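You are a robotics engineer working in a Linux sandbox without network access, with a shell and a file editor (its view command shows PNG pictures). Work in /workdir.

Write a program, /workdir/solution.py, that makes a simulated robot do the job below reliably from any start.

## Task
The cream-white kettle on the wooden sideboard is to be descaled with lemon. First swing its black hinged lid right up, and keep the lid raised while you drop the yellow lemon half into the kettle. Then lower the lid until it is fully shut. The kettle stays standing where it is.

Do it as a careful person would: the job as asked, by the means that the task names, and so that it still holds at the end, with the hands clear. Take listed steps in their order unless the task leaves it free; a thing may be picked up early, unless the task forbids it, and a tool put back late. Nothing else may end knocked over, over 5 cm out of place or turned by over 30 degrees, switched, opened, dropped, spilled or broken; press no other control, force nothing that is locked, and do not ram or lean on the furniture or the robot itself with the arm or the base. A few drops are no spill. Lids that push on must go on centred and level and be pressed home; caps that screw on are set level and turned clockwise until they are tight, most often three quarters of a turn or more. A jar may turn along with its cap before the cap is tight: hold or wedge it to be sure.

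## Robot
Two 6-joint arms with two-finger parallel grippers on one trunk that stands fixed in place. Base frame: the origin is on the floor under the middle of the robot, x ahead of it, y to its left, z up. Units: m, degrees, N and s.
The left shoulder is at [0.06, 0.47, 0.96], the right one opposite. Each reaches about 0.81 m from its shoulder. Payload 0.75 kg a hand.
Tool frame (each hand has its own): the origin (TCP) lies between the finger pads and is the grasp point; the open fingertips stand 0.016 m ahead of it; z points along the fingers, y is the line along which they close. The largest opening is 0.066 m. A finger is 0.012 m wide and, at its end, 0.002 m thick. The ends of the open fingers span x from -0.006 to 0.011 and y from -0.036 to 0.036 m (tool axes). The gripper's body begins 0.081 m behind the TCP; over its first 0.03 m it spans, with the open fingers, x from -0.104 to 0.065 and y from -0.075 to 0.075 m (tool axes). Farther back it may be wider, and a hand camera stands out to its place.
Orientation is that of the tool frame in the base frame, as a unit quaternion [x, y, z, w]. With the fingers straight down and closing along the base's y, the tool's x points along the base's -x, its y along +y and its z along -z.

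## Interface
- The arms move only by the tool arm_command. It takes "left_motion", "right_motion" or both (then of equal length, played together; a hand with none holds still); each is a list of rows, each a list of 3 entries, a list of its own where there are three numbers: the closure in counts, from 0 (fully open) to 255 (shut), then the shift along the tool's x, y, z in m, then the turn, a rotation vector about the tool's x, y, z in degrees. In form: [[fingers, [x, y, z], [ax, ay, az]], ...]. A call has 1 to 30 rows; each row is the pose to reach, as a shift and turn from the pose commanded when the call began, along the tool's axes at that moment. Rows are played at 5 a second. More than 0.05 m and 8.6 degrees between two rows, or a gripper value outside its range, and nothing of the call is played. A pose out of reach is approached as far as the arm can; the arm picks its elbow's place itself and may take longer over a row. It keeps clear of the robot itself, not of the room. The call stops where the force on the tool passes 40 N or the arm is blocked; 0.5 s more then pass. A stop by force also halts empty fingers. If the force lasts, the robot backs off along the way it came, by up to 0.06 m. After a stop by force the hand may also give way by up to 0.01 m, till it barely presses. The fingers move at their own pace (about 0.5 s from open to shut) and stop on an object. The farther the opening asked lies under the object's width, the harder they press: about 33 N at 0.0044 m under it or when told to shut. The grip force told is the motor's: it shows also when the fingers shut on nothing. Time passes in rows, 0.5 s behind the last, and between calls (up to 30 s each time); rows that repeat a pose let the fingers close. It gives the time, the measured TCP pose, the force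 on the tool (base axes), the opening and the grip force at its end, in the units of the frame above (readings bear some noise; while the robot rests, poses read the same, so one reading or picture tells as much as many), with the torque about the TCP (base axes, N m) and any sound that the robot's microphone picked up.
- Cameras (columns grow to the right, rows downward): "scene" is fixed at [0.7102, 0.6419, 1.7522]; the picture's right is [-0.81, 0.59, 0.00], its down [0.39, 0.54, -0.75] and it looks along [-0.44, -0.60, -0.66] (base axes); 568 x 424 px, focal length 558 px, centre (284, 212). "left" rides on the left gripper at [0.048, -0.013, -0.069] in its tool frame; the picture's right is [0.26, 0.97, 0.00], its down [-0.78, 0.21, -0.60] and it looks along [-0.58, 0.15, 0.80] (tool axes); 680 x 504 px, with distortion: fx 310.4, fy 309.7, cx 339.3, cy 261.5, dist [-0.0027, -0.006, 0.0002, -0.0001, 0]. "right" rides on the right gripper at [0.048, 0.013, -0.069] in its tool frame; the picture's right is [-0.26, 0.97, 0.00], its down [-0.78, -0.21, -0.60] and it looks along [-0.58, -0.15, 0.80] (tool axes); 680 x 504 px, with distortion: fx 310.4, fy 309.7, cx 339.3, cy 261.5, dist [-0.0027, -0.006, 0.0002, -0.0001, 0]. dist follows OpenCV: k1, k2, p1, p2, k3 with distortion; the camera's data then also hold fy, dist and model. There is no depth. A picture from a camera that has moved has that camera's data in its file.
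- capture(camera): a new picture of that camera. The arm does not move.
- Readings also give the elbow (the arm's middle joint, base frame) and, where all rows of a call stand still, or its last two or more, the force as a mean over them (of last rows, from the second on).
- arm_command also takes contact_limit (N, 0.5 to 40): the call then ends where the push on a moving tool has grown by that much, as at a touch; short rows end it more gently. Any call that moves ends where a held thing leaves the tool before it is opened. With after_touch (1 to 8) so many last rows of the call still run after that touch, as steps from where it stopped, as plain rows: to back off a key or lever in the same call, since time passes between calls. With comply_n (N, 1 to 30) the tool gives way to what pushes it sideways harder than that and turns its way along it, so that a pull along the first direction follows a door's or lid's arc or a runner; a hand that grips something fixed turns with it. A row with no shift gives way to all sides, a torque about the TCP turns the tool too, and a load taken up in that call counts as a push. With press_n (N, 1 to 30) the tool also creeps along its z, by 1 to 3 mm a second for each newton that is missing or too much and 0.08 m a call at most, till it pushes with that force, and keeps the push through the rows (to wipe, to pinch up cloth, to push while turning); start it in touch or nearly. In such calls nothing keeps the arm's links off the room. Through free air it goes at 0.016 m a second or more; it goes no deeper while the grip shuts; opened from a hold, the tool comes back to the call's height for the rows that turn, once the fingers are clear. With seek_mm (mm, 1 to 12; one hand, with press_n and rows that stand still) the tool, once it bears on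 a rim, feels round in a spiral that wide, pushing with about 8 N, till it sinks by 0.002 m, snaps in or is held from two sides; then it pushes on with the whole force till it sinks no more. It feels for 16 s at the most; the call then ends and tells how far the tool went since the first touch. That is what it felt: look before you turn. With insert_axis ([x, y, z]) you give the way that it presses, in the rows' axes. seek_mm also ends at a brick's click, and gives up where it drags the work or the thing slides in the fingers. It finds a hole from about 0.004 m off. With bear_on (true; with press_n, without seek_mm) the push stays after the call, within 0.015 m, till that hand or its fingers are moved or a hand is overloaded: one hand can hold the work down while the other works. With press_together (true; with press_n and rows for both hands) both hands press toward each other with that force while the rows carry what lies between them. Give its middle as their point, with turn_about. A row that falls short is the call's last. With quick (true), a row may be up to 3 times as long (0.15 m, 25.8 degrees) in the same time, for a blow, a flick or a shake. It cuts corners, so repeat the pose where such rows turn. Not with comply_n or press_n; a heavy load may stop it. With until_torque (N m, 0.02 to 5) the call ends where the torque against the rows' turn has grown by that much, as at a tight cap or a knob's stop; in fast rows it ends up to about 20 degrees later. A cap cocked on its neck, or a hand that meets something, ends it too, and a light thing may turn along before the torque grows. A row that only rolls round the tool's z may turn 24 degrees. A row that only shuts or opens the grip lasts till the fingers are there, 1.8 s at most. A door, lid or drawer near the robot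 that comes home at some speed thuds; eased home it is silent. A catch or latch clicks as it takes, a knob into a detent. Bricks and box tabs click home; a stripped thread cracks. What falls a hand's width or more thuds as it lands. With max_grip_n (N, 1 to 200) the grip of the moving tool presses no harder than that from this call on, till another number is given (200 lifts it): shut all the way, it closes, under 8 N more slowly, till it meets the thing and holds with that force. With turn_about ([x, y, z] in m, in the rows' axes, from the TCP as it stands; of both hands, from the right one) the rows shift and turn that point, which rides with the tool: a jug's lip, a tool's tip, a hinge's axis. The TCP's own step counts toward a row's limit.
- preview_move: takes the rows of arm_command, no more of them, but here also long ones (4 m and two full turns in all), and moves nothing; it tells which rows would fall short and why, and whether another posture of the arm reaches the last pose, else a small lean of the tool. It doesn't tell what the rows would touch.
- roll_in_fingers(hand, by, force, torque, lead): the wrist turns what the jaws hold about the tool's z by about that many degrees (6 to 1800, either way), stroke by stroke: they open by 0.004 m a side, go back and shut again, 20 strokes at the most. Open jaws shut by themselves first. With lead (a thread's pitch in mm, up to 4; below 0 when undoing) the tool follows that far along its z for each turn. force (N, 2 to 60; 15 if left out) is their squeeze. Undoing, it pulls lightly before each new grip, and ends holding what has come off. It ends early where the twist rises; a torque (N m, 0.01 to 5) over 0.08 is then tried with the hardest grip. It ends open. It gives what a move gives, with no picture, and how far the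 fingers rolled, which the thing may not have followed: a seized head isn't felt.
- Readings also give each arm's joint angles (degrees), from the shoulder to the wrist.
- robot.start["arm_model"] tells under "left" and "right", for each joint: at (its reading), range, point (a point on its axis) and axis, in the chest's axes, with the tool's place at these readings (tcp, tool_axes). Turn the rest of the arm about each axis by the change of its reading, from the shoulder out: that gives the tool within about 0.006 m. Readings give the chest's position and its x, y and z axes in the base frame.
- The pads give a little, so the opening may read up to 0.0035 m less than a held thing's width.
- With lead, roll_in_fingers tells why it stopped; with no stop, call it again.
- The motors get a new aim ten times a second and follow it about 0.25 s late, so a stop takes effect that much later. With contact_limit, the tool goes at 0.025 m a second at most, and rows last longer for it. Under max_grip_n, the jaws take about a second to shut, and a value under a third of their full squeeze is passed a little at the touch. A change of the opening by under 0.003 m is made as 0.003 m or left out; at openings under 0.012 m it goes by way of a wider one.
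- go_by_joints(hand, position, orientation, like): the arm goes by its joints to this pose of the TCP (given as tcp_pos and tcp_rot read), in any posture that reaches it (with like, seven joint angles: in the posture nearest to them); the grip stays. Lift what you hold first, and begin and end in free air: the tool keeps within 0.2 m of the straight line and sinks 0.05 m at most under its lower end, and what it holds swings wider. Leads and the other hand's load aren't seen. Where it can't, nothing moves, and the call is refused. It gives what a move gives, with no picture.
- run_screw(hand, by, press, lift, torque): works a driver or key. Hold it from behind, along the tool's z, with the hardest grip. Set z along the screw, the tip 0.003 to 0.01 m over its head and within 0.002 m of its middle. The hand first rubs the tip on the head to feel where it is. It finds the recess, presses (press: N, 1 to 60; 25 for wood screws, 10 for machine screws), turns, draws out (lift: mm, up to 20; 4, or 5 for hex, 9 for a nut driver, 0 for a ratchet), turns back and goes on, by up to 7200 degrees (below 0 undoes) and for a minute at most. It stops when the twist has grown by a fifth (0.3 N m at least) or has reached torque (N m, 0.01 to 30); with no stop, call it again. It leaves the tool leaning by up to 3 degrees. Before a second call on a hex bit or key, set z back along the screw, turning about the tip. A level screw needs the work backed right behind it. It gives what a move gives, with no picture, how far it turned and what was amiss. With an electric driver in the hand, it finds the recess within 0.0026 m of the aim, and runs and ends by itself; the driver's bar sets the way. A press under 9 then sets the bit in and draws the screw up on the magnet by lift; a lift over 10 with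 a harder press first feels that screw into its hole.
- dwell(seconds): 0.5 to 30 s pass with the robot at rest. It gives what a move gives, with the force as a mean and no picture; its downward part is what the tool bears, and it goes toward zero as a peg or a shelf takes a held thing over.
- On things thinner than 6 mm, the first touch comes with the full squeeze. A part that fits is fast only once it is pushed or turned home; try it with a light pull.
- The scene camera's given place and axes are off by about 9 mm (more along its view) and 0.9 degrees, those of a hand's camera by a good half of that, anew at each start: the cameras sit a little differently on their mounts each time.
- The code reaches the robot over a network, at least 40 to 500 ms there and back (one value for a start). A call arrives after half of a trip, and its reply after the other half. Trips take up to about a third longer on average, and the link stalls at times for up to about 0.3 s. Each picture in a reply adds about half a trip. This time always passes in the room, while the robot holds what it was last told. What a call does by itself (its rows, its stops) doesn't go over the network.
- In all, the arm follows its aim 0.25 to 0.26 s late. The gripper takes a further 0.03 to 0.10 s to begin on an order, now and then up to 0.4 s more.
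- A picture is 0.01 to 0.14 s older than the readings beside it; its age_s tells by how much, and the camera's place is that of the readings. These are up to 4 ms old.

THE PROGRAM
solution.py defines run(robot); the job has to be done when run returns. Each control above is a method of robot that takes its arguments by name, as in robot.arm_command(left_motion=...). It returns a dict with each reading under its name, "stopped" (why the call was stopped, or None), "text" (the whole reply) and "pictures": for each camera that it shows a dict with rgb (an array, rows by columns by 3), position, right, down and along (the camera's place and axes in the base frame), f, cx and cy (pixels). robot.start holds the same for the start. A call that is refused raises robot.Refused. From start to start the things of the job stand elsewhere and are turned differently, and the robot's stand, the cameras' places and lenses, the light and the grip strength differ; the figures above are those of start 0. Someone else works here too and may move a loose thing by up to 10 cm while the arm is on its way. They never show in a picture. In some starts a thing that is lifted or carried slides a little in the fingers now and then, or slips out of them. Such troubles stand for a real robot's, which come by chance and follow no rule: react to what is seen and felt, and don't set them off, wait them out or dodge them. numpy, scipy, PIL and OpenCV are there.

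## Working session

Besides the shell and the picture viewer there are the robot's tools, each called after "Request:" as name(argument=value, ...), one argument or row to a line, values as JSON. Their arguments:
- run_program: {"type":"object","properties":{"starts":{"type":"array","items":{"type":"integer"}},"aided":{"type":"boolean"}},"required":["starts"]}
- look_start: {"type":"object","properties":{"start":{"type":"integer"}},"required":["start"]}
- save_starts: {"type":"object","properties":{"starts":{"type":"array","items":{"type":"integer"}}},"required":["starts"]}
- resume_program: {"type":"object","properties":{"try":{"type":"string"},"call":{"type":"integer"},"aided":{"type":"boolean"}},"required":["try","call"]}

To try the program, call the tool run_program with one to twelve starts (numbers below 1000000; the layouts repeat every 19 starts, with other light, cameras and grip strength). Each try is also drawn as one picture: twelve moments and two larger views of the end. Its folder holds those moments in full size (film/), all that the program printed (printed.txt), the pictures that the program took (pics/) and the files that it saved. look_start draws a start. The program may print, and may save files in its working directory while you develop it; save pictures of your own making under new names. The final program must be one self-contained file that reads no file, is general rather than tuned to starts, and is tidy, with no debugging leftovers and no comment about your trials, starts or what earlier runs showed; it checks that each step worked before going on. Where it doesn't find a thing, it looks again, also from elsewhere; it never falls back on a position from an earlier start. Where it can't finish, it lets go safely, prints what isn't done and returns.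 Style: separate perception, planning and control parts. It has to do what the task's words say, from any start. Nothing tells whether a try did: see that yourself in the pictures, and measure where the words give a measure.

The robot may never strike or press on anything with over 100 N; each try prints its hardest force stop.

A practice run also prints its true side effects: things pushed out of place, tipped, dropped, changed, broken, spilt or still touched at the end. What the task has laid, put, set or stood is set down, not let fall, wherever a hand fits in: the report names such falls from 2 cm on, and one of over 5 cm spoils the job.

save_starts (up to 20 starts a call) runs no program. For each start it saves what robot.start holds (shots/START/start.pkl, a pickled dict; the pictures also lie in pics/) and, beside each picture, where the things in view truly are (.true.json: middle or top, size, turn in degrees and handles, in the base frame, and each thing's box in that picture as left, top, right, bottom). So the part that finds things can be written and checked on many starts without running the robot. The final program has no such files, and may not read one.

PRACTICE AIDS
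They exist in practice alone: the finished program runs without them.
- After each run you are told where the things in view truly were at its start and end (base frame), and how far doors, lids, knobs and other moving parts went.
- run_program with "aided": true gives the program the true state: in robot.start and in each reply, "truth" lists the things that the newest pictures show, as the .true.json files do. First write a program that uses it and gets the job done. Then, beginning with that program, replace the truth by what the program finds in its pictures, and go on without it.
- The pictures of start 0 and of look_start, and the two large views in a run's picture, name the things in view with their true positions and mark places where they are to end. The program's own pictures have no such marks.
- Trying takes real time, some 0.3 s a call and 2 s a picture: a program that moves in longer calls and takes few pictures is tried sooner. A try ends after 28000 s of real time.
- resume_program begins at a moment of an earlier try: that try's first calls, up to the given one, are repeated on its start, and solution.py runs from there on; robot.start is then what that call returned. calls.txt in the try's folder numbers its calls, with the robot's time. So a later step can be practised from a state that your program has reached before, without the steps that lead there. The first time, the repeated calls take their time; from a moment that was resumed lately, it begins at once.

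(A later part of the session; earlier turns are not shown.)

```bash
cd /workdir && cat src/4_control.py
```

```text
# ----------------------------------------------------------------------------------------------
# Control: joint paths with the joints' sag and friction made up for
# ----------------------------------------------------------------------------------------------

# The most that the tool moves (m) and turns (degrees) in one row.
ROW_LIMIT, BRISK, STEADY, GENTLE = (0.046, 8.0), (0.03, 6.0), (0.015, 4.0), (0.005, 2.5)
OPEN, SHUT = 0, 255
MOVING_JOINTS = [0, 1, 3, 4, 5, 6]
STIFFNESS = np.array([3.0, 4.6, 4.0, 2.0, 1.5, 0.18])  # N m for each degree that a joint is off its aim.


class Setback(Exception):
    """A step did not work."""


class Link:
    """The way to the robot. It keeps the newest readings and all sounds."""

    def __init__(self, robot):
        self.robot, self.readings, self.sounds = robot, dict(robot.start), []

    def call(self, name, **arguments):
        try:
            reply = getattr(self.robot, name)(**arguments)
        except self.robot.Refused as refusal:
            raise Setback(f"{name} was refused: {refusal}") from refusal
        self.readings.update(reply)
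        if reply.get("heard"):
            self.sounds.append(str(reply["heard"]))
        return reply

    def capture(self, camera):
        return self.call("capture", camera=camera)["pictures"][camera]

    def heard(self, sound):
        return any(sound in text for text in self.sounds)


class Arm:
    """One arm and its camera. A joint comes to rest at: command + sag - play * the way it last moved."""

    def __init__(self, link, side):
        self.link, self.side, self.model = link, side, ArmModel(side)
        self.closure = OPEN
        self.home = self.aim = self.command = self.joints
        self.sag, self.way = np.zeros(6), np.zeros(6)
        self.play = np.array([0.3, 0.9, 0.5, 0.4, 0.3, 0.2])
        self.way_out = []
        self.finger_views = [link.readings["pictures"][side]]
        self.mount = self.given_mount = inverse(self.tool) @ Picture(self.finger_views[0]).pose

    @property
    def joints(self):
        return np.array(self.link.readings[f"{self.side}_joint angles"], float)[MOVING_JOINTS]

    @property
    def width(self):
        return self.link.readings[f"{self.side}_grip_width"]

    def holds(self, narrowest, widest):
        return self.closure == SHUT and narrowest < self.width < widest

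    @property
    def tool(self):
        return self.model.tool(self.joints)

    @property
    def flipped(self):
        return self.joints[4] < 0

    def look(self):
        """A picture of the hand's camera, and the camera's pose in the room."""
        data = self.link.capture(self.side)
        if self.closure == OPEN and len(self.finger_views) < 5:
            self.finger_views.append(data)
            self.mount = find_mount(self.finger_views, self.given_mount)
        picture = Picture(data)
        picture.hide_fingers(self.mount, self.width)
        return picture, self.tool @ self.mount

    def spaced(self, first, waypoints, pace):
        """The joint waypoints with as many more between them as the pace needs."""
        path = []
        for last in waypoints:
            count = 1
            while True:
                steps = np.linspace(first, last, count + 1)
                tools = [tool_pose(self.side, joints) for joints in steps]
                excess = max(apart(a, b, pace) for a, b in zip(tools, tools[1:]))
                if excess <= 1:
                    break
                count = max(count + 1, int(count * excess))
            path += list(steps[1:])
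            first = last
        return path

    def send(self, commands, **options):
        commands = self.spaced(self.command, commands, ROW_LIMIT)
        for first in range(0, len(commands), 20):
            batch = commands[first:first + 20]
            origin = inverse(tool_pose(self.side, self.command))
            steps = [origin @ tool_pose(self.side, joints) for joints in batch]
            rows = [[self.closure, step[:3, 3].tolist(), turn_of(step).tolist()] for step in steps]
            reply = self.link.call("arm_command", **{f"{self.side}_motion": rows}, **options)
            if reply["stopped"]:
                self.aim = self.command = self.joints
                raise Setback(f"the {self.side} arm was stopped: {reply['stopped']}")
            self.command = batch[-1]
            if "out of reach" in reply["text"]:
                self.command = self.joints - self.sag + self.way * self.play
                if apart(tool_pose(self.side, self.command), tool_pose(self.side, batch[-1]), (0.015, 6.0)) > 1:
                    self.aim = self.joints
                    raise Setback(f"the {self.side} arm does not reach its aim")

    def follow(self, waypoints, pace, free=True):
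        """Pass the joint waypoints. A move through free air also corrects the sag and the play."""
        first = expected = self.joints if free else self.aim
        last_way, command, commands = self.way, self.command, []
        for joints in self.spaced(first, np.clip(waypoints, JOINT_LOW + 2, JOINT_HIGH - 2), pace):
            moves = np.abs(joints - expected) > 0.08
            self.way = np.where(moves, np.sign(joints - expected), self.way)
            expected = np.where(moves, joints, expected)
            command = np.where(moves, joints - self.sag + self.way * self.play, command)
            commands.append(command)
        self.aim = expected
        self.send(commands + [command])
        if free:
            surprise = np.where(expected != first, self.joints - expected, 0)
            turned_back = (self.way * last_way < 0) & (np.abs(expected - first).max() < 6)
            self.sag = np.clip(self.sag + np.where(turned_back, surprise / 2, surprise), -6, 6)
            self.play = np.clip(self.play - turned_back * self.way * surprise / 2, 0, 2)

    def swing(self, *tools, pace=BRISK):
        """Go through these poses by the joints' shortest ways."""
        self.follow([self.model.joints(tool, self.flipped) for tool in tools], pace)

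    def line(self, tool, pace=STEADY, free=True):
        count = int(apart(self.tool, tool, BRISK)) + 1
        tools = [between(self.tool, tool, (k + 1) / count) for k in range(count)]
        self.follow([self.model.joints(step, self.flipped) for step in tools], pace, free)

    def ease_to(self, tool, via, within):
        """Come to a pose from `via`, and again till it is met: the friction acts alike each time. Gives the miss.

        Each try aims further by what the last fell short, so a hand that something holds up soon gives up.
        """
        free_sag, way, beyond = self.sag, unit((tool - via)[:3, 3]), 0.0
        for attempt in range(6):
            if attempt:
                self.line(via, GENTLE, free=False)
            self.line(tool, GENTLE)
            miss, twist = gap(self.tool, tool)
            beyond += dot((tool - self.tool)[:3, 3], way)
            note("ease", (self.tool - tool)[:3, 3] * 1000, twist)
            if beyond > 0.014:
                self.sag = free_sag
                break
            if max(miss, twist / 1000) < within * (1 + 0.25 * attempt):
                break
        return miss

    def push(self, force, couple):
        """Load what the hand holds: each joint is aimed beyond its place, past its friction, for its share."""
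        torques = joint_torques(self.model, self.aim, force, couple)
        self.way = np.sign(torques)
        self.send([self.aim - self.sag + self.way * self.play + torques / STIFFNESS] * 2)

    def relax(self):
        """Stay where the hand has got to, without load."""
        self.aim = self.joints
        self.push(np.zeros(3), np.zeros(3))

    def learn_play(self):
        """Rock every joint a little, upward and back."""
        rest = self.joints
        for share in (0.5, 1.0, 0.5, 0.0):
            self.follow([rest + share * np.array([2.0, -3.0, -3.0, 4.0, 4.0, 4.0])], STEADY)

    def back_out(self):
        """Leave a tight place by the poses that were noted on the way in."""
        while self.way_out:
            self.line(self.way_out[-1])
            self.way_out.pop()

    def parked(self):
        """Joint angles that hold the hand high and drawn in, with the wrist left as it is."""
        return np.r_[lookout(25.0)[:3], self.joints[3:]]

    def bend_wrist(self, flipped, waist):
        """Draw the arm in high over the room's things, and bend the wrist the wanted way."""
        if flipped == self.flipped:
            return
        upright, over = np.array([waist, -30, 85, 0, 60, 0.0]), np.array([waist, -30, 85, -120, -50, -60.0])
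        self.follow([upright if flipped else over], BRISK)
        joints = over if flipped else upright
        tool = tool_pose(self.side, joints)
        self.link.call("go_by_joints", hand=self.side, position=tool[:3, 3].tolist(),
                       orientation=Rotation.from_matrix(tool[:3, :3]).as_quat().tolist(),
                       like=np.insert(joints, 2, 0.0).tolist())
        self.aim, self.command = self.joints, joints
        if flipped != self.flipped:
            raise Setback(f"the {self.side} wrist did not turn over")

    def go_home(self):
        """Return to the pose of the start, where the arm is out of the scene camera's view."""
        if np.abs(self.joints - self.home).max() > 5:
            self.bend_wrist(False, 25.0)
            self.follow([lookout(25.0), self.home], BRISK)

    def grip(self, closure, **options):
        self.closure = closure
        self.send([self.command] * 4, **options)

    def release(self):
        if self.closure != OPEN:
            self.grip(OPEN)
```

```bash
cd /workdir && cat src/5_task.py
```

```text
# ----------------------------------------------------------------------------------------------
# The job
# ----------------------------------------------------------------------------------------------

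# Poses on the way to the knob, each as (share of the turn, back, up).
FAR_FROM_KNOB, NEAR_KNOB, OVER_KNOB = (0.5, 0.09, 0.09), (0.25, 0.005, 0.045), (0.06, 0.0, 0.017)
KNOB_WIDTHS, LEMON_WIDTHS = (0.016, 0.028), (0.02, 0.062)
LEMON_SQUEEZE = 14
LEMON_RANGE = 0.45  # The lemon is sought this far round the kettle.
CATCH_FORCES = range(2, 37, 2)
LID_FREE = 12.0  # A hand that has got this far up the arc has the lid off its catch.
ARM_GIVE = 1.2  # Degrees of the arc that the free hand goes for each newton that it is set to push with.
MOST_SETBACKS = 8


def note(*a):
    print(*[np.round(x, 3 if np.abs(x).max() < 1 else 1).tolist() if isinstance(x, (np.ndarray, float)) else x for x in a], file=open("notes.txt", "a"))


class Job:
    def __init__(self, robot):
        self.link = Link(robot)
        self.arms = {side: Arm(self.link, side) for side in SHOULDER}
        self.lid_arm, self.lemon_arm = self.arms["right"], self.arms["left"]
        self.kettle = self.knob_grip = self.lemon = self.lemon_grip = self.shut_gap = None
        self.kettle_searches, self.failed_grips = 0, []
        self.lid_at = 0.0
        self.kettle_located = self.lid_in_hand = self.lid_up = False
        self.mouth_seen = self.over_mouth = self.lemon_in = False
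        self.lid_shut = True

    # Finding things

    def views(self):
        """The scene camera's picture, then those of the free hands from several places."""
        arms = [arm for arm in (self.lemon_arm, self.lid_arm) if arm.closure == OPEN]
        for arm in arms:
            arm.go_home()
        picture = Picture(self.link.capture("scene"))
        yield picture, picture.pose
        for waist, arm in product((50.0, 25.0, 70.0), arms):
            arm.follow([lookout(waist)], BRISK)
            yield arm.look()

    def locate_kettle(self):
        """Find the kettle. Every third search passes over the scene camera, in case it misleads."""
        self.kettle_searches += 1
        for view in islice(self.views(), int(self.kettle_searches % 3 == 0), None):
            kettle, support = find_kettle(*view)
            note("kettle", kettle[:2, 3], bearing(kettle[:, 0]), support)
            if support > 0.6:
                break
        else:
            raise Setback("the kettle was not found")
        if self.kettle is None or apart(kettle, self.kettle, (0.015, 8.0)) > 1:
            self.kettle = kettle
            for arm in self.arms.values():
                arm.model = ArmModel(arm.side)
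        self.kettle_located = True

    def lemons_seen(self, picture, camera, wary=False):
        """The points under what looks like the lemon on the sideboard, the likeliest first."""
        def possible(place):
            hidden = clearance(balls(np.linspace(camera[:3, 3], place, 100), 0.0), body) < -0.005
            return not hidden and RIM_RADIUS < np.linalg.norm(place - self.kettle[:3, 3]) < LEMON_RANGE

        body = placed(self.kettle, kettle_balls())
        guesses = [(place, face_up) for place, face_up in lemon_guesses(picture, camera, wary) if possible(place)]
        fits = [fit_lemon(picture, camera, *guess) for guess in guesses[:5]]
        note("lemons", *[np.r_[point, 0.99 * support] for point, support in fits])
        return [point for point, support in sorted(fits, key=lambda fit: -fit[1]) if support > 0.45]

    def locate_lemon(self):
        """Find the lemon. One that left the hand over the mouth and does not lie outside is in the kettle."""
        for picture, camera in self.views():
            for point in self.lemons_seen(picture, camera, wary=True):
                self.lemon = on_level(camera[:3, 3], point - camera[:3, 3], TOP_HEIGHT)
                if self.over_mouth:
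                    self.over_mouth = False
                    raise Setback("the lemon fell beside the kettle")
                return
        if not self.over_mouth:
            raise Setback("the lemon was not found")
        self.lemon_in = True

    def sight_kettle(self, arm, shape, doubt, least=0.45, landmark=KNOB):
        """Correct the arm's model by a look at the kettle. Gives the picture and its camera in the kettle's frame."""
        picture, camera = arm.look()
        fit = fit_kettle(picture, inverse(self.kettle) @ camera, shape, doubt)
        seen = self.kettle @ fit.camera @ inverse(arm.mount)
        note("sight", arm.side, round(fit.support, 2), fit.count, (seen - arm.tool)[:3, 3] * 1000, gap(seen, arm.tool)[1])
        if fit.support < least or fit.count < 25 or gap(seen, arm.tool)[0] > 1.5 * doubt.reach:
            raise Setback(f"the {arm.side} camera does not show the kettle as expected")
        arm.model.add_sighting(arm.joints, seen, carry(self.kettle, landmark))
        return picture, fit.camera

    def sight_lemon(self):
        """Correct the lemon's place by a look from above. Gives how far off it was."""
        for point in self.lemons_seen(*self.lemon_arm.look()):
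            off, self.lemon = np.linalg.norm(point - self.lemon), point
            return off
        raise Setback("the lemon is not where it was seen")

    # The lid

    def holds_knob(self):
        return self.lid_arm.holds(*KNOB_WIDTHS)

    def check_knob(self):
        if not self.holds_knob():
            raise Setback("the knob is not in the fingers")

    def toward_knob(self, stage):
        return knob_approach(self.lid_arm.side, self.kettle, self.knob_grip, *stage)

    def on_arc(self, angle):
        return self.kettle @ lid_swing(angle) @ self.knob_grip

    def held_lid_angle(self):
        lever = carry(inverse(self.kettle) @ self.lid_arm.tool @ inverse(self.knob_grip), KNOB) - HINGE
        rest = KNOB - HINGE
        return np.degrees(np.arctan2(lever[2], -lever[0]) - np.arctan2(rest[2], -rest[0]))

    def plan_knob_grip(self, top, any_wrist=False):
        wrist_ways = (False, True) if any_wrist else (self.lid_arm.flipped,)
        self.knob_grip, flipped = plan_knob_grip(self.lid_arm.model, self.kettle, top, wrist_ways)
        if self.knob_grip is None:
            raise Setback("the lid is out of reach")
        return flipped

    def face_knob(self):
        """Bring the hand toward the knob, and anew if its camera shows the kettle turned otherwise than thought."""
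        arm = self.lid_arm
        for _ in range(3):
            arm.bend_wrist(self.plan_knob_grip(LID_OPEN, any_wrist=True), 50.0)
            arm.swing(self.toward_knob(FAR_FROM_KNOB))
            picture, camera = arm.look()
            fit = fit_kettle(picture, inverse(self.kettle) @ camera, shut_outline, ANY_TURN)
            twist = turn_of(camera @ inverse(self.kettle @ fit.camera))[2]
            note("twist", twist, fit.support, fit.count)
            if abs(twist) < 7 or fit.support < 0.6:
                return
            self.kettle = self.kettle @ pose(turn(twist * Z))

    def take_knob(self):
        arm = self.lid_arm
        self.face_knob()
        arm.learn_play()
        arm.model.sightings.clear()
        view = self.sight_kettle(arm, shut_outline, ROUGH, least=0.55)
        if self.lid_shut:
            self.shut_gap = lid_gap(*view)
        self.plan_knob_grip(LID_FREE + 15)
        note("grip", bearing(self.knob_grip[:, 2]), np.degrees(np.arcsin(-self.knob_grip[2, 2])), arm.flipped, arm.play, self.shut_gap)
        arm.way_out = [self.toward_knob(FAR_FROM_KNOB), self.toward_knob(NEAR_KNOB)]
        arm.line(self.toward_knob(NEAR_KNOB))
        self.sight_kettle(arm, shut_outline, CLOSE)
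        self.close_on_knob(shut_outline, 0.0)

    def close_on_knob(self, shape, angle):
        arm = self.lid_arm
        arm.line(self.toward_knob(OVER_KNOB), GENTLE)
        self.sight_kettle(arm, shape, CLOSE)
        arm.way_out = [self.toward_knob(FAR_FROM_KNOB), self.toward_knob(NEAR_KNOB)]
        if arm.ease_to(self.on_arc(angle), self.toward_knob(OVER_KNOB), 0.0013) > 0.004:
            raise Setback("the fingers do not get down to the knob")
        self.lid_at = angle
        arm.grip(SHUT)
        note("knob", arm.width, (arm.tool - self.on_arc(angle))[:3, 3] * 1000)
        self.check_knob()

    def follow_arc(self, goal):
        arm = self.lid_arm
        angles = np.linspace(self.lid_at, goal, int(abs(goal - self.lid_at) / 2.4) + 2)[1:]
        try:
            arm.follow([arm.model.joints(self.on_arc(angle), arm.flipped) for angle in angles], GENTLE, free=False)
        except Setback:
            self.lid_at = self.held_lid_angle()
            raise
        self.lid_at = goal
        off = inverse(self.on_arc(self.held_lid_angle())) @ arm.tool
        note("lid", goal, round(self.held_lid_angle(), 1), arm.width, (off[:3, 3] * 1000).round(1), turn_of(off).round(1), round(np.linalg.norm(self.link.readings[f"{arm.side}_force"])))

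    def swing_lid(self, goal):
        for angle in np.linspace(self.lid_at, goal, int(abs(goal - self.lid_at) / 21) + 2)[1:]:
            self.follow_arc(angle)
            self.check_knob()
            if abs(self.held_lid_angle() - angle) > 12:
                self.lid_in_hand = False
                raise Setback("the lid does not follow the hand")

    def work_catch(self, way, done):
        """Pull (way 1) or press (way -1) the lid ever harder, and turn it that way. Tells if done() came."""
        arm, (toward_hinge, hinge_axis) = self.lid_arm, self.kettle[:3, :2].T
        for force in CATCH_FORCES:
            gone = max(0.0, way * (self.held_lid_angle() - self.lid_at))
            load = max(2.0, force - gone / ARM_GIVE)
            arm.aim = arm.model.joints(self.on_arc(self.lid_at + way * gone), arm.flipped)
            with suppress(Setback):  # The joints' friction alone can stop a call.
                arm.push(load * unit(way * Z + 0.2 * toward_hinge), way * min(0.2 * load, 1.2) * hinge_axis)
            off = inverse(self.on_arc(self.held_lid_angle())) @ arm.tool
            note("catch", way * force, round(self.held_lid_angle(), 1), arm.width, (off[:3, 3] * 1000).round(), turn_of(off).round(), np.array(self.link.readings[f"{arm.side}_force"]).round(), ((self.lemon_arm.tool - self.rest)[:3, 3] * 1000).round() if way > 0 else "")
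            self.check_knob()
            came = done()
            if came:
                break
        arm.relax()
        self.lid_at = self.held_lid_angle()
        note("relaxed", self.lid_at)
        return came

    def hold_kettle_down(self):
        """Lay the free hand's fingers on the spout: the catch may hold more than the kettle weighs."""
        arm = self.lemon_arm
        self.sight_from_afar(plan_hold_down(arm.model, self.kettle, self.obstacles()), covered_outline)
        rest = plan_hold_down(arm.model, self.kettle, self.obstacles())
        near, over = stood_off(rest, 0.04, 0.04), shifted(rest, 0.015 * Z)
        arm.way_out = [stood_off(rest, 0.1, 0.07)]
        arm.line(near)
        self.sight_kettle(arm, covered_outline, CLOSE)
        arm.grip(SHUT)
        arm.way_out.append(near)
        if arm.ease_to(over, near, 0.004) > 0.008:
            raise Setback("the fingers do not get over the spout")
        arm.way_out.append(over)
        for depth in (0.012, 0.02):
            aim = shifted(rest, -depth * Z)
            arm.line(aim, GENTLE, free=False)
            note("spout", (arm.tool - rest)[:3, 3] * 1000)
            self.rest = arm.tool
            if arm.tool[2, 3] - aim[2, 3] > 0.006:
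                return
        raise Setback("the fingers missed the spout")

    def highest_lid_angle(self):
        angles = np.arange(LID_OPEN, LID_OPEN - 8, -0.5)
        return next((a for a in angles if self.lid_arm.model.spare_reach(self.on_arc(a)) > 0.002), angles[-1])

    def rehearse_swing(self):
        """Go through the lid's arc with the open hand and look at the kettle, for the arm reads falsely as it bends."""
        def over_arc(angle):
            return shifted(self.on_arc(angle), 0.006 * Z)

        arm = self.lid_arm
        arm.model.sightings.clear()
        arm.line(self.toward_knob(OVER_KNOB), GENTLE)
        self.sight_kettle(arm, ajar_outline, CLOSE)
        arm.line(self.toward_knob(NEAR_KNOB))
        self.plan_knob_grip(LID_OPEN)
        for angles in ((30, 40), (50, 60, 70, self.highest_lid_angle() - 3)):
            arm.swing(*map(over_arc, angles), pace=STEADY)
            with suppress(Setback):
                self.sight_kettle(arm, ajar_outline, SLIGHT, landmark=carry(lid_swing(angles[-1]), KNOB))
        self.plan_knob_grip(LID_OPEN)
        note("grip", bearing(self.knob_grip[:, 2]), np.degrees(np.arcsin(-self.knob_grip[2, 2])), arm.model.offsets, self.highest_lid_angle())
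        arm.swing(*map(over_arc, (70, 60, 50, 40, 30)), self.toward_knob(NEAR_KNOB), pace=STEADY)

    def free_catch(self):
        """Pull the lid off its catch and rest it there. The pull twists the knob in the pads, so it is gripped anew."""
        def lid_has_risen():
            kettle_lift = max(0.0, self.lemon_arm.tool[2, 3] - spout_height)
            return self.held_lid_angle() - np.degrees(kettle_lift / np.linalg.norm(KNOB - HINGE)) > LID_FREE

        self.take_knob()
        self.hold_kettle_down()
        self.lid_shut = self.mouth_seen = False
        spout_height = self.lemon_arm.tool[2, 3]
        freed = self.work_catch(1, lid_has_risen)
        self.link.sounds.clear()
        self.follow_arc(LID_AJAR + 2.5)
        self.lid_arm.release()
        if not freed:
            raise Setback("the lid does not come off its catch")
        self.lemon_arm.back_out()
        self.lemon_arm.release()
        self.rehearse_swing()
        self.close_on_knob(ajar_outline, LID_AJAR)
        if self.link.heard("click"):
            raise Setback("the lid has latched again")
        self.lid_in_hand = True

    def raise_lid(self):
        self.swing_lid(self.highest_lid_angle())
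        if self.held_lid_angle() < LID_OPEN - 10:
            self.lid_in_hand = False
            raise Setback("the lid does not go right up")
        self.lid_up = True

    def leave_knob(self):
        """Open the fingers and rise. A raised lid is first brought down with them."""
        arm = self.lid_arm
        self.lid_in_hand = self.lid_up = False
        if not self.holds_knob():
            arm.release()
        if self.lid_at > 12:
            self.follow_arc(LID_AJAR + 2 if self.holds_knob() else 12.0)
        arm.release()
        self.lid_at = 0.0
        arm.back_out()

    def shut_lid(self):
        """Lower the lid and press it till its catch clicks."""
        self.lid_up = False
        if self.lid_in_hand:
            self.check_knob()
            self.swing_lid(LID_AJAR)
        else:
            self.take_knob()
        clicked = self.work_catch(-1, lambda: self.link.heard("click"))
        self.leave_knob()
        ajar = lid_gap(*self.sight_kettle(self.lid_arm, shut_outline, ROUGH)) - self.shut_gap
        note("ajar", ajar, self.link.sounds)
        if ajar > (0.8 if clicked else 0.5) * LID_AJAR:
            self.link.sounds.clear()
            raise Setback("the lid is not fully shut")
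        self.lid_shut = True

    # The lemon

    def holds_lemon(self):
        return self.lemon_arm.holds(*LEMON_WIDTHS)

    def check_lemon(self):
        if not self.holds_lemon():
            raise Setback("the lemon is not in the fingers")

    def obstacles(self):
        """What the hand that brings the lemon keeps away from."""
        other = placed(self.lid_arm.tool, hand_balls(self.lid_arm.width)) + [0, 0, 0, 0.02]
        return np.vstack([placed(self.kettle, np.vstack([kettle_balls(), lid_balls(self.lid_at)])), other])

    def travel(self, tool, pace=BRISK):
        arm = self.lemon_arm
        arm.follow(plan_route(arm.model, arm.joints, arm.model.joints(tool, False), self.obstacles()), pace)

    def plan_lemon_grip(self):
        self.lemon_grip = plan_lemon_grip(self.lemon_arm.model, self.lemon, self.kettle, self.obstacles(),
                                          self.failed_grips)

    def plan_drop(self):
        return plan_drop(self.lemon_arm.model, self.kettle, self.obstacles(), self.lemon_grip)

    def sight_from_afar(self, goal, shape):
        """Bring the free hand toward a pose at the kettle, as far as it is safe before it has seen the kettle."""
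        arm = self.lemon_arm
        arm.model.sightings.clear()
        for back, up in ((0.1, 0.07), (0.14, 0.1), (0.05, 0.11)):
            self.travel(stood_off(goal, back, up))
            try:
                self.sight_kettle(arm, shape, ROUGH, least=0.5)
            except Setback:
                continue
            arm.learn_play()
            return
        self.lid_in_hand = False
        raise Setback("the kettle is not where it was expected")

    def sight_mouth(self):
        self.plan_lemon_grip()
        self.sight_from_afar(self.plan_drop(), body_outline)
        self.mouth_seen = True

    def pinch_lemon(self):
        """Come down on the lemon, looking on the way, and shut the fingers on it."""
        arm, axes = self.lemon_arm, self.lemon_grip[:3, :3]
        for height in (0.07, 0.035):
            above = shifted(pinching(self.lemon, axes), height * Z)
            arm.line(above)
            if self.sight_lemon() > 0.015:
                raise Setback("the lemon has moved")
        self.lemon_grip = pinching(self.lemon, axes)
        if arm.ease_to(self.lemon_grip, above, 0.0035) > 0.01:
            raise Setback("the fingers do not get down to the sideboard")
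        arm.grip(SHUT, max_grip_n=LEMON_SQUEEZE)
        note("lemon width", arm.width)
        self.check_lemon()
        arm.line(shifted(self.lemon_grip, 0.02 * Z), GENTLE)
        self.check_lemon()

    def take_lemon(self):
        arm = self.lemon_arm
        if self.lemon_past_kettle() > 0.1:
            self.lid_in_hand = False
            raise Setback("the lemon lies on the side of the other hand")
        for _ in range(3):
            self.plan_lemon_grip()
            self.travel(shifted(self.lemon_grip, LEMON_HOVER * Z))
            if self.sight_lemon() < 0.035:
                break
        self.plan_lemon_grip()
        note("lemon grip", bearing(self.lemon_grip[:, 0]), np.degrees(np.arcsin(self.lemon_grip[2, 0])))
        arm.way_out = [shifted(self.lemon_grip, LEMON_HOVER * Z)]
        try:
            self.pinch_lemon()
        except Setback:
            self.failed_grips.append(self.lemon_grip)
            raise
        arm.back_out()
        self.check_lemon()

    def drop_lemon(self):
        """Let the lemon go over the mouth and look in after it."""
        arm, drop = self.lemon_arm, self.plan_drop()
        self.travel(drop_approach(drop), STEADY)
        self.check_lemon()
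        self.check_knob()
        arm.way_out = [stood_off(drop, 0.1, 0.05)]
        try:
            if arm.ease_to(drop, drop_approach(drop), 0.006) > 0.012:
                raise Setback("the hand does not get to the mouth")
            self.check_lemon()
            self.check_knob()
            note("lemon width", arm.width)
            arm.grip(OPEN)
        finally:
            from_axis = carry(inverse(self.kettle) @ arm.tool, LEMON_IN_HAND)[:2]
            self.over_mouth = not self.holds_lemon() and np.linalg.norm(from_axis) < RIM_RADIUS
        picture, camera = arm.look()
        self.lemon_in = yellow_in_mouth(picture, inverse(self.kettle) @ camera) > 0.15
        note("dropped", self.link.sounds, yellow_in_mouth(picture, inverse(self.kettle) @ camera))
        self.withdraw_lemon_arm()

    def withdraw_lemon_arm(self):
        arm = self.lemon_arm
        if not self.holds_lemon() and arm.width > 0.004:
            arm.release()
        arm.back_out()
        if not self.holds_lemon():
            self.lemon = None
            arm.release()
            arm.follow([arm.parked()], BRISK)

    def put_lemon_back(self):
        arm = self.lemon_arm
        if self.holds_lemon():
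            arm.way_out = [shifted(self.lemon_grip, LEMON_HOVER * Z)]
            self.travel(arm.way_out[0], STEADY)
            arm.line(shifted(self.lemon_grip, 0.02 * Z))
            arm.line(shifted(self.lemon_grip, 0.002 * Z), GENTLE)
            arm.grip(OPEN)
            self.withdraw_lemon_arm()

    # The order of things

    def lemon_past_kettle(self):
        """How far the lemon lies beyond the kettle, seen from the hand that is to bring it."""
        return SENSE[self.lemon_arm.side] * (self.lemon[1] - self.kettle[1, 3])

    def open_lid(self):
        """The hand on the lemon's side of the kettle is to bring the lemon, so the other one works the lid."""
        if not self.lid_in_hand:
            if self.lemon_past_kettle() > 0.05:
                self.lid_arm, self.lemon_arm = self.lemon_arm, self.lid_arm
            self.free_catch()
        self.raise_lid()

    def withdraw_lid_arm(self):
        self.leave_knob()
        self.lid_arm.follow([self.lid_arm.parked()], BRISK)

    def recover(self):
        """Draw back whichever hand is not holding the lid as it should; what is not held is sought anew."""
        self.withdraw_lemon_arm()
        if not (self.holds_knob() and self.lid_in_hand):
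            self.withdraw_lid_arm()
            self.kettle_located = False

    def next_step(self):
        if self.holds_lemon() and not self.lid_up:
            return self.put_lemon_back
        if not self.kettle_located:
            return self.locate_kettle
        if self.lemon_in:
            return None if self.lid_shut else self.shut_lid
        if self.lemon is None:
            return self.locate_lemon
        if not self.lid_up:
            return self.open_lid
        if not self.mouth_seen:
            return self.sight_mouth
        return self.drop_lemon if self.holds_lemon() else self.take_lemon

    def work(self):
        setbacks, step = 0, self.next_step()
        while step and setbacks < MOST_SETBACKS:
            try:
                step()
                step = self.next_step()
            except Setback as setback:
                print(f"Setback: {setback}.")
                note("SETBACK", str(setback)[:70])
                setbacks, step = setbacks + 1, self.recover

    def finish(self):
        """Leave everything at rest with the hands clear, and tell what is not done."""
        steps = [self.withdraw_lid_arm]
        if not (self.lemon_in and self.lid_shut):
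            lid_steps = [self.shut_lid] if self.lid_in_hand else []
            steps = [self.withdraw_lemon_arm, self.put_lemon_back] + lid_steps + steps
        for step in steps:
            try:
                step()
            except Setback as setback:
                print(f"Setback: {setback}.")
        if not self.lemon_in:
            print("Not done: the lemon was not seen to go into the kettle.")
        if not self.lid_shut:
            print("Not done: the lid is not fully shut.")


def run(robot):
    job = Job(robot)
    try:
        job.work()
    finally:
        job.finish()
```

```bash
cd /workdir && cat src/2_perception.py
```

```text
# ----------------------------------------------------------------------------------------------
# Perception: outlines of known shapes are laid on the pictures' edges
# ----------------------------------------------------------------------------------------------

# The step in colour (red, green, blue) across an edge, from the thing outward.
DARK = (0.6, 0.3, 0.1)
CREAM = (-0.1, -0.3, -0.6)
YELLOW = (0.5, -1.3, 0.8)
FAINT = (0.0, 0.0, 0.0)

Outline = namedtuple("Outline", "points tangents outward step")
Fit = namedtuple("Fit", "camera support count")

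# How far a guess may be off: the search's reach and its turns, then how loosely a fit is tied to its start.
Doubt = namedtuple("Doubt", "reach turns loose")
ANY_TURN = Doubt(0.04, range(0, 360, 10), (0.02, 3.0))
ROUGH = Doubt(0.04, (0, -6, 6), (0.02, 3.0))
CLOSE = Doubt(0.014, (0,), (0.01, 3.0))
SLIGHT = Doubt(0.008, (0,), (0.003, 2.0))


class Picture:
    """A picture with its lens, its camera's given pose and a mask of what the fingers leave free."""

    def __init__(self, data):
        self.rgb = np.asarray(data["rgb"])[..., :3].astype(np.float32) / 255
        u, _, vt = np.linalg.svd(np.array([data["right"], data["down"], data["along"]], float).T)
        self.pose = pose(u @ vt, data["position"])
        self.focal = np.array([data["f"], data.get("fy", data["f"])], float)
        self.centre = np.array([data["cx"], data["cy"]], float)
        self.radial = np.asarray(data.get("dist", (0, 0)), float)[:2]
        self.tone = cv2.GaussianBlur(np.sqrt(self.rgb), (0, 0), 0.8)
        self.free = np.zeros(self.rgb.shape[:2], np.float32)
        self.free[4:-4, 4:-4] = 1

    def bulge(self, flat):
        r2 = np.minimum(dot(flat, flat), 3)[..., None]
        return 1 + self.radial[0] * r2 + self.radial[1] * r2 ** 2

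    def project(self, camera, points):
        local = (points - camera[:3, 3]) @ camera[:3, :3]
        flat = local[..., :2] / np.maximum(local[..., 2:], 1e-3)
        return flat * self.bulge(flat) * self.focal + self.centre

    def ray(self, camera, pixel):
        flat = (np.asarray(pixel, float) - self.centre) / self.focal
        return camera[:3, :3] @ unit(np.r_[flat / self.bulge(flat), 1.0])

    def trace(self, camera, outline):
        """The outline's pixels and their outward normals."""
        pixels = self.project(camera, outline.points)
        normals = unit(self.project(camera, outline.points + 1e-4 * outline.tangents) - pixels)[:, ::-1] * [1, -1]
        outward = self.project(camera, outline.points + 1e-4 * outline.outward) - pixels
        return pixels, normals * np.sign(dot(normals, outward))[:, None]

    def hide_fingers(self, mount, opening):
        for sign in (-1, 1):
            _, lower, upper = (self.project(mount, edge) for edge in finger_edges(opening, sign))
            ways = [unit(edge[-1] - edge[0]) for edge in (lower, upper)]
            corners = np.array([lower[0] + 2000 * ways[0], lower[0] - 6 * ways[0],
                                upper[0] - 6 * ways[1], upper[0] + 2000 * ways[1]]).astype(np.int32)
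            cv2.fillPoly(self.free, [corners], 0)
            cv2.polylines(self.free, [corners], True, 0, 12)


def sample(image, pixels):
    pixels = np.clip(pixels, -10, 2000).astype(np.float32)
    shape = pixels.shape[:-1]
    pixels = pixels.reshape(-1, shape[-1], 2)
    values = cv2.remap(image, pixels[..., 0], pixels[..., 1], cv2.INTER_LINEAR, borderMode=cv2.BORDER_REPLICATE)
    return values.reshape(shape + image.shape[2:])


def stroke(points, outward, step, keep=True):
    """A piece of outline along a run of points."""
    parts = (points, unit(np.gradient(points, axis=0)), np.broadcast_to(outward, points.shape),
             np.broadcast_to(step, points.shape))
    return Outline(*(part[np.broadcast_to(keep, len(points))] for part in parts))


def tube_stroke(line, radius, eye, toward, step, keep=True, inward=False):
    """The edge of a tube round a line as seen from the eye, on the side that `toward` names."""
    across = unit(np.cross(np.gradient(line, axis=0), eye - line))
    across *= np.sign(dot(across, toward))[:, None]
    return stroke(line + radius * across, -across if inward else across, step, keep)


def joined(strokes):
    return Outline(*(np.vstack(parts) for parts in zip(*strokes)))


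def kept(outline, keep):
    return Outline(*(part[keep] for part in outline))


def moved(outline, by):
    axes = by[:3, :3].T
    return Outline(carry(by, outline.points), outline.tangents @ axes, outline.outward @ axes, outline.step)


def finger_edges(opening, sign):
    """A finger's tip, lower inner and upper outer edge, in the tool frame."""
    top = np.array([0.0088, opening / 2 - 0.0002, TIP_AHEAD])
    bottom = top - 0.0097 * X
    back = np.linspace(0.003, 0.05, 24)[:, None]
    edges = (np.linspace(top, bottom, 8)[1:-1], bottom + back * [-0.351, 0.0945, -1],
             top + 0.002 * Y + 0.8 * back * [0.207, 0.414, -1])
    return [edge * [1, sign, 1] for edge in edges]


def finger_outline(_eye):
    return joined([stroke(edge, outward, DARK) for sign in (-1, 1)
                   for edge, outward in zip(finger_edges(OPENING, sign), (-sign * Y, -sign * Y, X + sign * Y))])


def unhidden(outline, eye):
    """The outline without what lies behind the kettle's body."""
    sight = outline.points[:, None] + unit(eye - outline.points)[:, None] * np.linspace(0.006, 0.25, 30)[:, None]
    inside = np.hypot(sight[..., 0], sight[..., 1]) < body_radius(sight[..., 2]) - 0.002
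    return kept(outline, ~(inside & (sight[..., 2] < RIM_HEIGHT)).any(1))


def body_outline(eye, lid_shut=False):
    """The kettle without its lid: sides, foot, rim, handle and water gauge."""
    heights = np.linspace(0.035, 0.185, 24)
    radii = body_radius(heights)
    grazing = (radii - 0.108 * (eye[2] - heights)) / np.hypot(*eye[:2])
    strokes = []
    for sign in (-1, 1):
        out = ring(bearing(eye) + sign * np.degrees(np.arccos(np.clip(grazing, -1, 1))))
        keep = (np.abs(grazing) < 0.95) & ((heights < 0.14) | (out[:, 0] > -0.5))
        strokes.append(stroke(out * radii[:, None] + heights[:, None] * Z, out, CREAM, keep))

    bearings = np.arange(-177.0, 180, 6)
    foot = 0.078 * ring(bearings) + 0.0162 * Z
    beside_switch = np.abs(bearings + 60) > 15
    strokes.append(stroke(foot, -Z, CREAM, (dot(ring(bearings), unit(eye - foot)) > 0.15) & beside_switch))

    bearings = np.arange(2.0, 360, 4)
    rim, spout = rim_curve(bearings)
    out = np.cross(unit(np.gradient(rim, axis=0)), Z)
    facing, beside_hinge = dot(out, unit(eye - rim)), np.abs(wrap(bearings)) > 21
    near = (facing > 0.15) & beside_hinge & (spout < 0.7)
    far = ((facing < -0.1) | (spout > 0.7)) & beside_hinge & (spout > (0.1 if lid_shut else -1))
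    strokes += [tube_stroke(rim, 0.002, eye, out, CREAM, near, inward=True),
                tube_stroke(rim, 0.002, eye, out, DARK, far)]

    handle = handle_curve()
    across = np.cross(unit(np.gradient(handle, axis=0)), unit(eye - handle))
    strokes += [tube_stroke(handle, 0.0108, eye, sign * across, DARK, dot(across, across) > 0.3) for sign in (-1, 1)]

    out = ring(-102.2)
    along = np.cross(Z, out)
    if dot(out, unit(eye - 0.07 * out - 0.09 * Z)) > 0.25:
        def gauge(sideways, height):
            return np.outer(body_radius(height) - 0.0009, out) + np.outer(sideways, along) + np.outer(height, Z)
        for sign, end in ((-1, 0.0333), (1, 0.1441)):
            strokes += [stroke(gauge(np.full(10, sign * 0.0123), np.linspace(0.042, 0.135, 10)), sign * along, DARK),
                        stroke(gauge(np.linspace(-0.007, 0.007, 3), np.full(3, end)), sign * Z, DARK)]
    return unhidden(joined(strokes), eye)


def lid_outline(eye, angle):
    """A lid that is shut or nearly so: its far edge, its straight front edge and the knob."""
    swing = lid_swing(angle)
    local = carry(inverse(swing), eye)
    out = ring(np.arange(-129.0, 130, 6))
    edge = LID_RADIUS * out + [0.0009, 0, LID_HEIGHT]
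    front = np.linspace([LID_FRONT, -0.035, LID_HEIGHT], [LID_FRONT, 0.035, LID_HEIGHT], 12)
    strokes = [tube_stroke(edge, 0.002, local, out, DARK, (out[:, 0] < 0.93) & (dot(out, local - edge) < 0)),
               tube_stroke(front, 0.002, local, -X, FAINT)]
    if local[2] > LID_HEIGHT:
        sideways = unit(np.cross(local - KNOB, Z))
        bearings = np.arange(-54.0, 235, 12)
        out = ring(bearings)[:, :2] @ [sideways, np.cross(sideways, unit(local - KNOB))]
        level = out * [1, 1, 0]
        cap = KNOB + 0.0067 * level / np.sqrt(dot(level, level) + 0.003)[:, None] + 0.005 * out
        strokes.append(stroke(cap, out, FAINT))
    return moved(joined(strokes), swing)


def covered_outline(eye):
    """What is seen of the kettle's body while the lid is down."""
    return body_outline(eye, lid_shut=True)


def shut_outline(eye, angle=0.0):
    return joined([covered_outline(eye), lid_outline(eye, angle)])


def ajar_outline(eye):
    return shut_outline(eye, LID_AJAR)


def lemon_outline(eye):
    """The lemon half about the middle of its cut face, with its dome toward z."""
    distance = np.linalg.norm(eye)
    sight = eye / distance
    cut = ring(np.arange(0.0, 360, 6))
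    first = unit(np.cross(sight, [0.48, 0.6, 0.64]))
    share = min(LEMON_RADIUS / distance, 0.9)
    dome = np.sqrt(1 - share ** 2) * cut[:, :2] @ [first, np.cross(sight, first)] + share * sight
    if eye[2] > 0:
        cut_edge = stroke(LEMON_RADIUS * cut, cut, YELLOW, dot(cut, eye) > LEMON_RADIUS)
    else:
        cut_edge = stroke(LEMON_RADIUS * cut, cut, CREAM)
    return joined([stroke(LEMON_RADIUS * dome, dome, YELLOW, dome[:, 2] > 0), cut_edge])


def nearest_edges(picture, pixels, normals, step, reach):
    """For each pixel the offset of the best edge along its normal, and that edge's weight (0 to 1)."""
    offsets = np.arange(-reach - 1, reach + 1.01, 0.5)
    lines = pixels[:, None] + normals[:, None] * offsets[:, None]
    beside = normals[:, None, ::-1] * [1, -1]
    tones = sum(sample(picture.tone, lines + k * beside) for k in (-1, 0, 1)) / 3
    change, offsets = tones[:, 4:] - tones[:, :-4], offsets[2:-2]
    strength = np.where(step.any(1)[:, None], dot(change, step[:, None]), 2 * np.linalg.norm(change, axis=-1))
    best = np.clip((strength * np.exp(-0.6 * (offsets / reach) ** 2)).argmax(1), 1, len(offsets) - 2)
    before, peak, after = (strength[np.arange(len(best)), best + k] for k in (-1, 0, 1))
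    fraction = np.clip(0.5 * (before - after) / np.minimum(before - 2 * peak + after, -1e-6), -1, 1)
    return offsets[best] + 0.5 * fraction, np.clip((peak - 0.02) / 0.06, 0, 1)


def edge_scores(picture, camera, outline, shifts, blurred, width, full=0.1):
    """How well the outline lies on edges of the blurred picture, for each shift of the camera."""
    outline = kept(outline, outline.step.any(1))
    _, normals = picture.trace(camera, outline)
    pixels = picture.project(camera, outline.points - shifts[:, None])
    change = sample(blurred, pixels + width * normals) - sample(blurred, pixels - width * normals)
    return (np.tanh(dot(change, outline.step) / full) * sample(picture.free, pixels)).mean(1)


def grid(*axes):
    return np.stack(np.meshgrid(*axes), -1).reshape(-1, len(axes))


def search_outline(picture, camera, shape, middle, sideways, depth, steps=25, full=0.1):
    """Shift the camera across and along its line of sight to where the shape fits best."""
    sight = middle - camera[:3, 3]
    first = unit(np.cross(sight, camera[:3, 1]))
    across = np.linspace(-sideways, sideways, steps)
    along = np.unique(np.linspace(-depth, depth, 9))
    shifts = grid(across, across, along) @ [first, unit(np.cross(sight, first)), unit(sight)]
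    width = max(1.5, sideways / steps * picture.focal[0] / np.linalg.norm(sight))
    blurred = cv2.GaussianBlur(picture.tone, (0, 0), width)
    scores = edge_scores(picture, camera, shape(camera[:3, 3]), shifts, blurred, width, full)
    return shifted(camera, shifts[scores.argmax()])


def fit_outline(picture, camera, shape, pivot, loose, reaches):
    """Refine the camera's pose in the shape's frame. `loose` is the doubt about its place and axes."""
    doubt = np.repeat(loose, 3)
    change = np.zeros(6)

    def varied(by):
        return shifted(turned_about(pivot, (by * doubt)[3:]) @ camera, (by * doubt)[:3])

    def matches(reach):
        outline = shape(varied(change)[:3, 3])
        outline = kept(outline, sample(picture.free, picture.project(varied(change), outline.points)) > 0.5)
        if len(outline.points) < 10:
            return None
        pixels, normals = picture.trace(varied(change), outline)
        return (outline.points, pixels, normals) + nearest_edges(picture, pixels, normals, outline.step, reach)

    for reach in reaches:
        found = matches(reach)
        if found is None:
            return Fit(camera, 0.0, 0)
        points, pixels, normals, offsets, weights = found

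        def misfit(by):
            miss = dot(picture.project(varied(by), points) - pixels, normals) - offsets
            return np.r_[0.6 * weights * np.sign(miss) * np.sqrt(np.log1p((miss / max(0.7, reach / 6)) ** 2)), by]

        change = least_squares(misfit, change + 1e-3, max_nfev=15).x
    found = matches(4)
    if found is None:
        return Fit(camera, 0.0, 0)
    on_edge = (np.abs(found[3]) < 1.5) & (found[4] > 0.3)
    return Fit(varied(change), on_edge.mean(), on_edge.sum())


def merit(fit):
    """Outline points that lie on an edge count for a fit, the others against it."""
    return fit.count * (1.7 - 0.7 / max(fit.support, 0.01))


def find_mount(views, given):
    """The hand camera's true pose in the tool frame, from the open fingers in some of its pictures.

    The brightest of each pixel is taken, so that the dark fingers stand out all round.
    """
    picture = Picture(views[0])
    picture.tone = np.max([Picture(view).tone for view in views], axis=0)
    tips = TIP_AHEAD * Z

    def contrast(mount):
        return edge_scores(picture, mount, finger_outline(None), np.zeros((1, 3)), picture.tone, 2.0, full=0.3)[0]

    mounts = []
    for nearer in np.linspace(-0.015, 0.015, 11):
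        start = shifted(given, nearer * unit(tips - given[:3, 3]))
        start = search_outline(picture, start, finger_outline, tips, 0.016, 0.0, steps=33, full=0.3)
        mounts.append(fit_outline(picture, start, finger_outline, start[:3, 3], (0.005, 0.5), (8, 5, 3, 2)).camera)
    return max(mounts, key=contrast)


def find_kettle(picture, viewpoint):
    """The pose of the shut kettle anywhere on the sideboard, and the share of its outline seen."""
    def best_near(place, yaw, spread, steps, width, blurred):
        kettle = pose(turn(yaw * Z), place)
        camera = inverse(kettle) @ viewpoint
        shifts = grid(*[np.linspace(-spread, spread, steps)] * 2, [0.0])
        scores = edge_scores(picture, camera, shut_outline(camera[:3, 3]), -shifts @ kettle[:3, :3], blurred, width)
        return scores.max(), tuple(place + shifts[scores.argmax()])

    coarse, fine = (cv2.GaussianBlur(picture.tone, (0, 0), width) for width in (3.0, 1.2))
    blocks = grid(np.arange(0.27, 0.76, 0.12), np.arange(-0.42, 0.43, 0.12), [TOP_HEIGHT])
    rough = sorted(max(best_near(block, yaw, 0.055, 12, 3.0, coarse) for yaw in range(0, 360, 45)) for block in blocks)
    fits = []
    for yaw in range(0, 360, 10):
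        _, place = max(best_near(np.array(place), yaw, 0.02, 11, 1.5, fine) for _, place in rough[-2:])
        camera = inverse(pose(turn(yaw * Z), place)) @ viewpoint
        fits.append(fit_outline(picture, camera, shut_outline, 0.1 * Z, (0.02, 3.0), (5, 3, 3, 2)))
    fit = max(fits, key=merit)
    seen = viewpoint @ inverse(fit.camera)
    place = on_level(viewpoint[:3, 3], carry(seen, 0.1 * Z) - viewpoint[:3, 3], TOP_HEIGHT + 0.1)
    place = (place + carry(seen, 0.1 * Z)) / 2
    return pose(turn(bearing(seen[:, 0]) * Z), [*place[:2], TOP_HEIGHT]), fit.support if fit.count > 80 else 0.0


def on_level(eye, ray, height):
    return eye + ray * (height - eye[2]) / min(ray[2], -1e-6)


def fit_kettle(picture, camera, shape, doubt):
    """A hand camera's pose in the kettle's frame. Of fits that are about as good, the nearest to the guess wins."""
    def worth(fit):
        distance, angle = gap(fit.camera, camera)
        return merit(fit) - min(25, angle + 10 * distance / doubt.reach)

    middle = 0.17 * Z
    starts = [search_outline(picture, pose(turn(yaw * Z)) @ camera, shape, middle, doubt.reach, doubt.reach / 2)
              for yaw in doubt.turns]
    return max((fit_outline(picture, start, shape, middle, doubt.loose, (14, 10, 6, 4, 3, 3))
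                for start in [camera] + starts), key=worth)


def lid_gap(picture, camera):
    """The angle of a lid that is shut or nearly so, measured against the body alone."""
    camera = fit_outline(picture, camera, covered_outline, 0.17 * Z, (0.02, 3.0), (6, 4, 3)).camera

    def on_edges(angle):
        outline = lid_outline(camera[:3, 3], angle)
        pixels, normals = picture.trace(camera, outline)
        offsets, weights = nearest_edges(picture, pixels, normals, outline.step, 3)
        return np.mean(sample(picture.free, pixels) * weights * np.exp(-(offsets / 1.5) ** 2))

    return max(np.arange(-3.0, 10, 0.25), key=on_edges)


def colours(picture):
    """Hue, saturation and value."""
    return cv2.split(cv2.cvtColor(cv2.GaussianBlur(picture.rgb, (0, 0), 1.0), cv2.COLOR_RGB2HSV))


def yellow_in_mouth(picture, camera):
    """The share of the kettle's mouth that shines yellow. The dark steel inside mirrors the lemon."""
    points = np.vstack([radius * ring(np.arange(0.0, 360, 5)) for radius in (0.02, 0.03, 0.04)]) + RIM_HEIGHT * Z
    hue, saturation, value = (sample(channel, picture.project(camera, points)) for channel in colours(picture))
    return np.mean((hue > 33) & (hue < 68) & (saturation > 0.6) & (value > 0.08))


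def yellow_patches(picture):
    """Contours in the peel's colour and in the paler one of the cut face, each with whether it is the latter."""
    hue, saturation, value = colours(picture)
    peel = (hue > 35) & (hue < 68) & (saturation > 0.6) & (value > 0.15)
    pale = (hue < 72) & (saturation > 0.12) & (saturation < 0.65) & (value > 0.4)
    for mask, face_up in [(peel, False)] + [(pale & (hue > least), True) for least in (36, 42, 48)]:
        mask = cv2.morphologyEx(mask.astype(np.uint8), cv2.MORPH_OPEN, np.ones((3, 3)))
        for contour in cv2.findContours(mask, cv2.RETR_EXTERNAL, cv2.CHAIN_APPROX_SIMPLE)[0]:
            yield contour, face_up


def unevenness(picture, hull):
    inside = cv2.erode(cv2.fillConvexPoly(np.zeros(picture.free.shape, np.uint8), hull, 1), np.ones((5, 5)))
    mean, deviation = cv2.meanStdDev(picture.tone, mask=inside)
    return deviation[0, 0] / max(mean[0, 0], 1e-6)


def lemon_guesses(picture, camera, wary):
    """Round, yellow patches of the lemon's size on the sideboard, as (place, face up); the likeliest first.

    Many things are pale, so a wary search takes only those for the cut face that are evenly lit.
    """
    eye, found = camera[:3, 3], []
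    for contour, face_up in yellow_patches(picture):
        hull = cv2.convexHull(contour)
        moments = cv2.moments(hull)
        if moments["m00"] < 60:
            continue
        ray = picture.ray(camera, np.array([moments["m10"], moments["m01"]]) / moments["m00"])
        place = on_level(eye, ray, TOP_HEIGHT + (LEMON_RADIUS if face_up else 0.008))
        radius = LEMON_RADIUS * picture.focal[0] / np.linalg.norm(place - eye)
        squash = max(-ray[2], 0.01) if face_up else (1 - ray[2]) / 2
        size = moments["m00"] / (np.pi * radius ** 2 * squash / dot(ray, camera[:3, 2]) ** 3)
        solid = cv2.contourArea(contour) / moments["m00"]
        if not (0.3 < size < 1.8 and solid > 0.6 and 0.2 < place[0] < 0.85 and abs(place[1]) < 0.75):
            continue
        if not (face_up and wary) or (size > 0.4 and solid > 0.85 and unevenness(picture, hull) < 0.02):
            found.append((abs(np.log(size)) + 1 - solid, (*place[:2], TOP_HEIGHT), face_up))
    return [(np.array(place), face_up) for _, place, face_up in sorted(found)]


def fit_lemon(picture, camera, place, face_up):
    """The point under the lemon, and the share of its outline seen. Face up, it may lie at a slant."""
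    if face_up:
        height, loose = LEMON_RADIUS, (0.02, 20.0)
        slants = [turn(30 * axis) @ turn(180 * X) for axis in (0 * Z, X, Y, -X, -Y)]
    else:
        height, loose, slants = 0.0, (0.02, 0.01), [np.eye(3)]
    fits = []
    for slant in slants:
        start = inverse(pose(slant, place + height * Z)) @ camera
        start = search_outline(picture, start, lemon_outline, 0.01 * Z, 0.015, 0.03, steps=15)
        fits.append(fit_outline(picture, start, lemon_outline, np.zeros(3), loose, (10, 6, 4, 3)))
    fit = max(fits, key=merit)
    return (camera @ inverse(fit.camera))[:3, 3] - 0.8 * height * Z, fit.support if fit.count >= 30 else 0.0


class ArmModel:
    """Ties an arm's joint readings to where its tool is in the room, from sightings of the kettle."""

    DOUBT = np.r_[0.015, 0.015, 0.003, 0.5, 0.5, 1.5, np.full(6, 2.0)]

    def __init__(self, side):
        self.side = side
        self.base, self.offsets, self.sightings = np.eye(4), np.zeros(6), []

    def tool(self, joints):
        return self.base @ tool_pose(self.side, joints + self.offsets)

    def joints(self, tool, flipped):
        return joints_for(self.side, inverse(self.base) @ tool, flipped) - self.offsets

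    def spare_reach(self, tool):
        return UPPER_ARM + FOREARM - stretch(self.side, inverse(self.base) @ tool)

    def add_sighting(self, joints, tool, landmark):
        """Refit the model. It is made truest for the newest sightings, each at its landmark."""
        def adopt(scaled):
            values = scaled * self.DOUBT
            self.base, self.offsets = shifted(turned_about(landmark, values[3:6]), values[:3]), values[6:]

        def misfit(scaled):
            adopt(scaled)
            parts = [scaled]
            for age, (reading, seen, point) in enumerate(self.sightings):
                error = self.tool(reading) @ inverse(seen)
                parts += [(carry(error, point) - point) / (0.0006 + 0.0007 * age), turn_of(error) / (0.7 + 0.2 * age)]
            return np.concatenate(parts)

        self.sightings.insert(0, (joints, tool, landmark))
        adopt(least_squares(misfit, np.full(12, 1e-3)).x)
```

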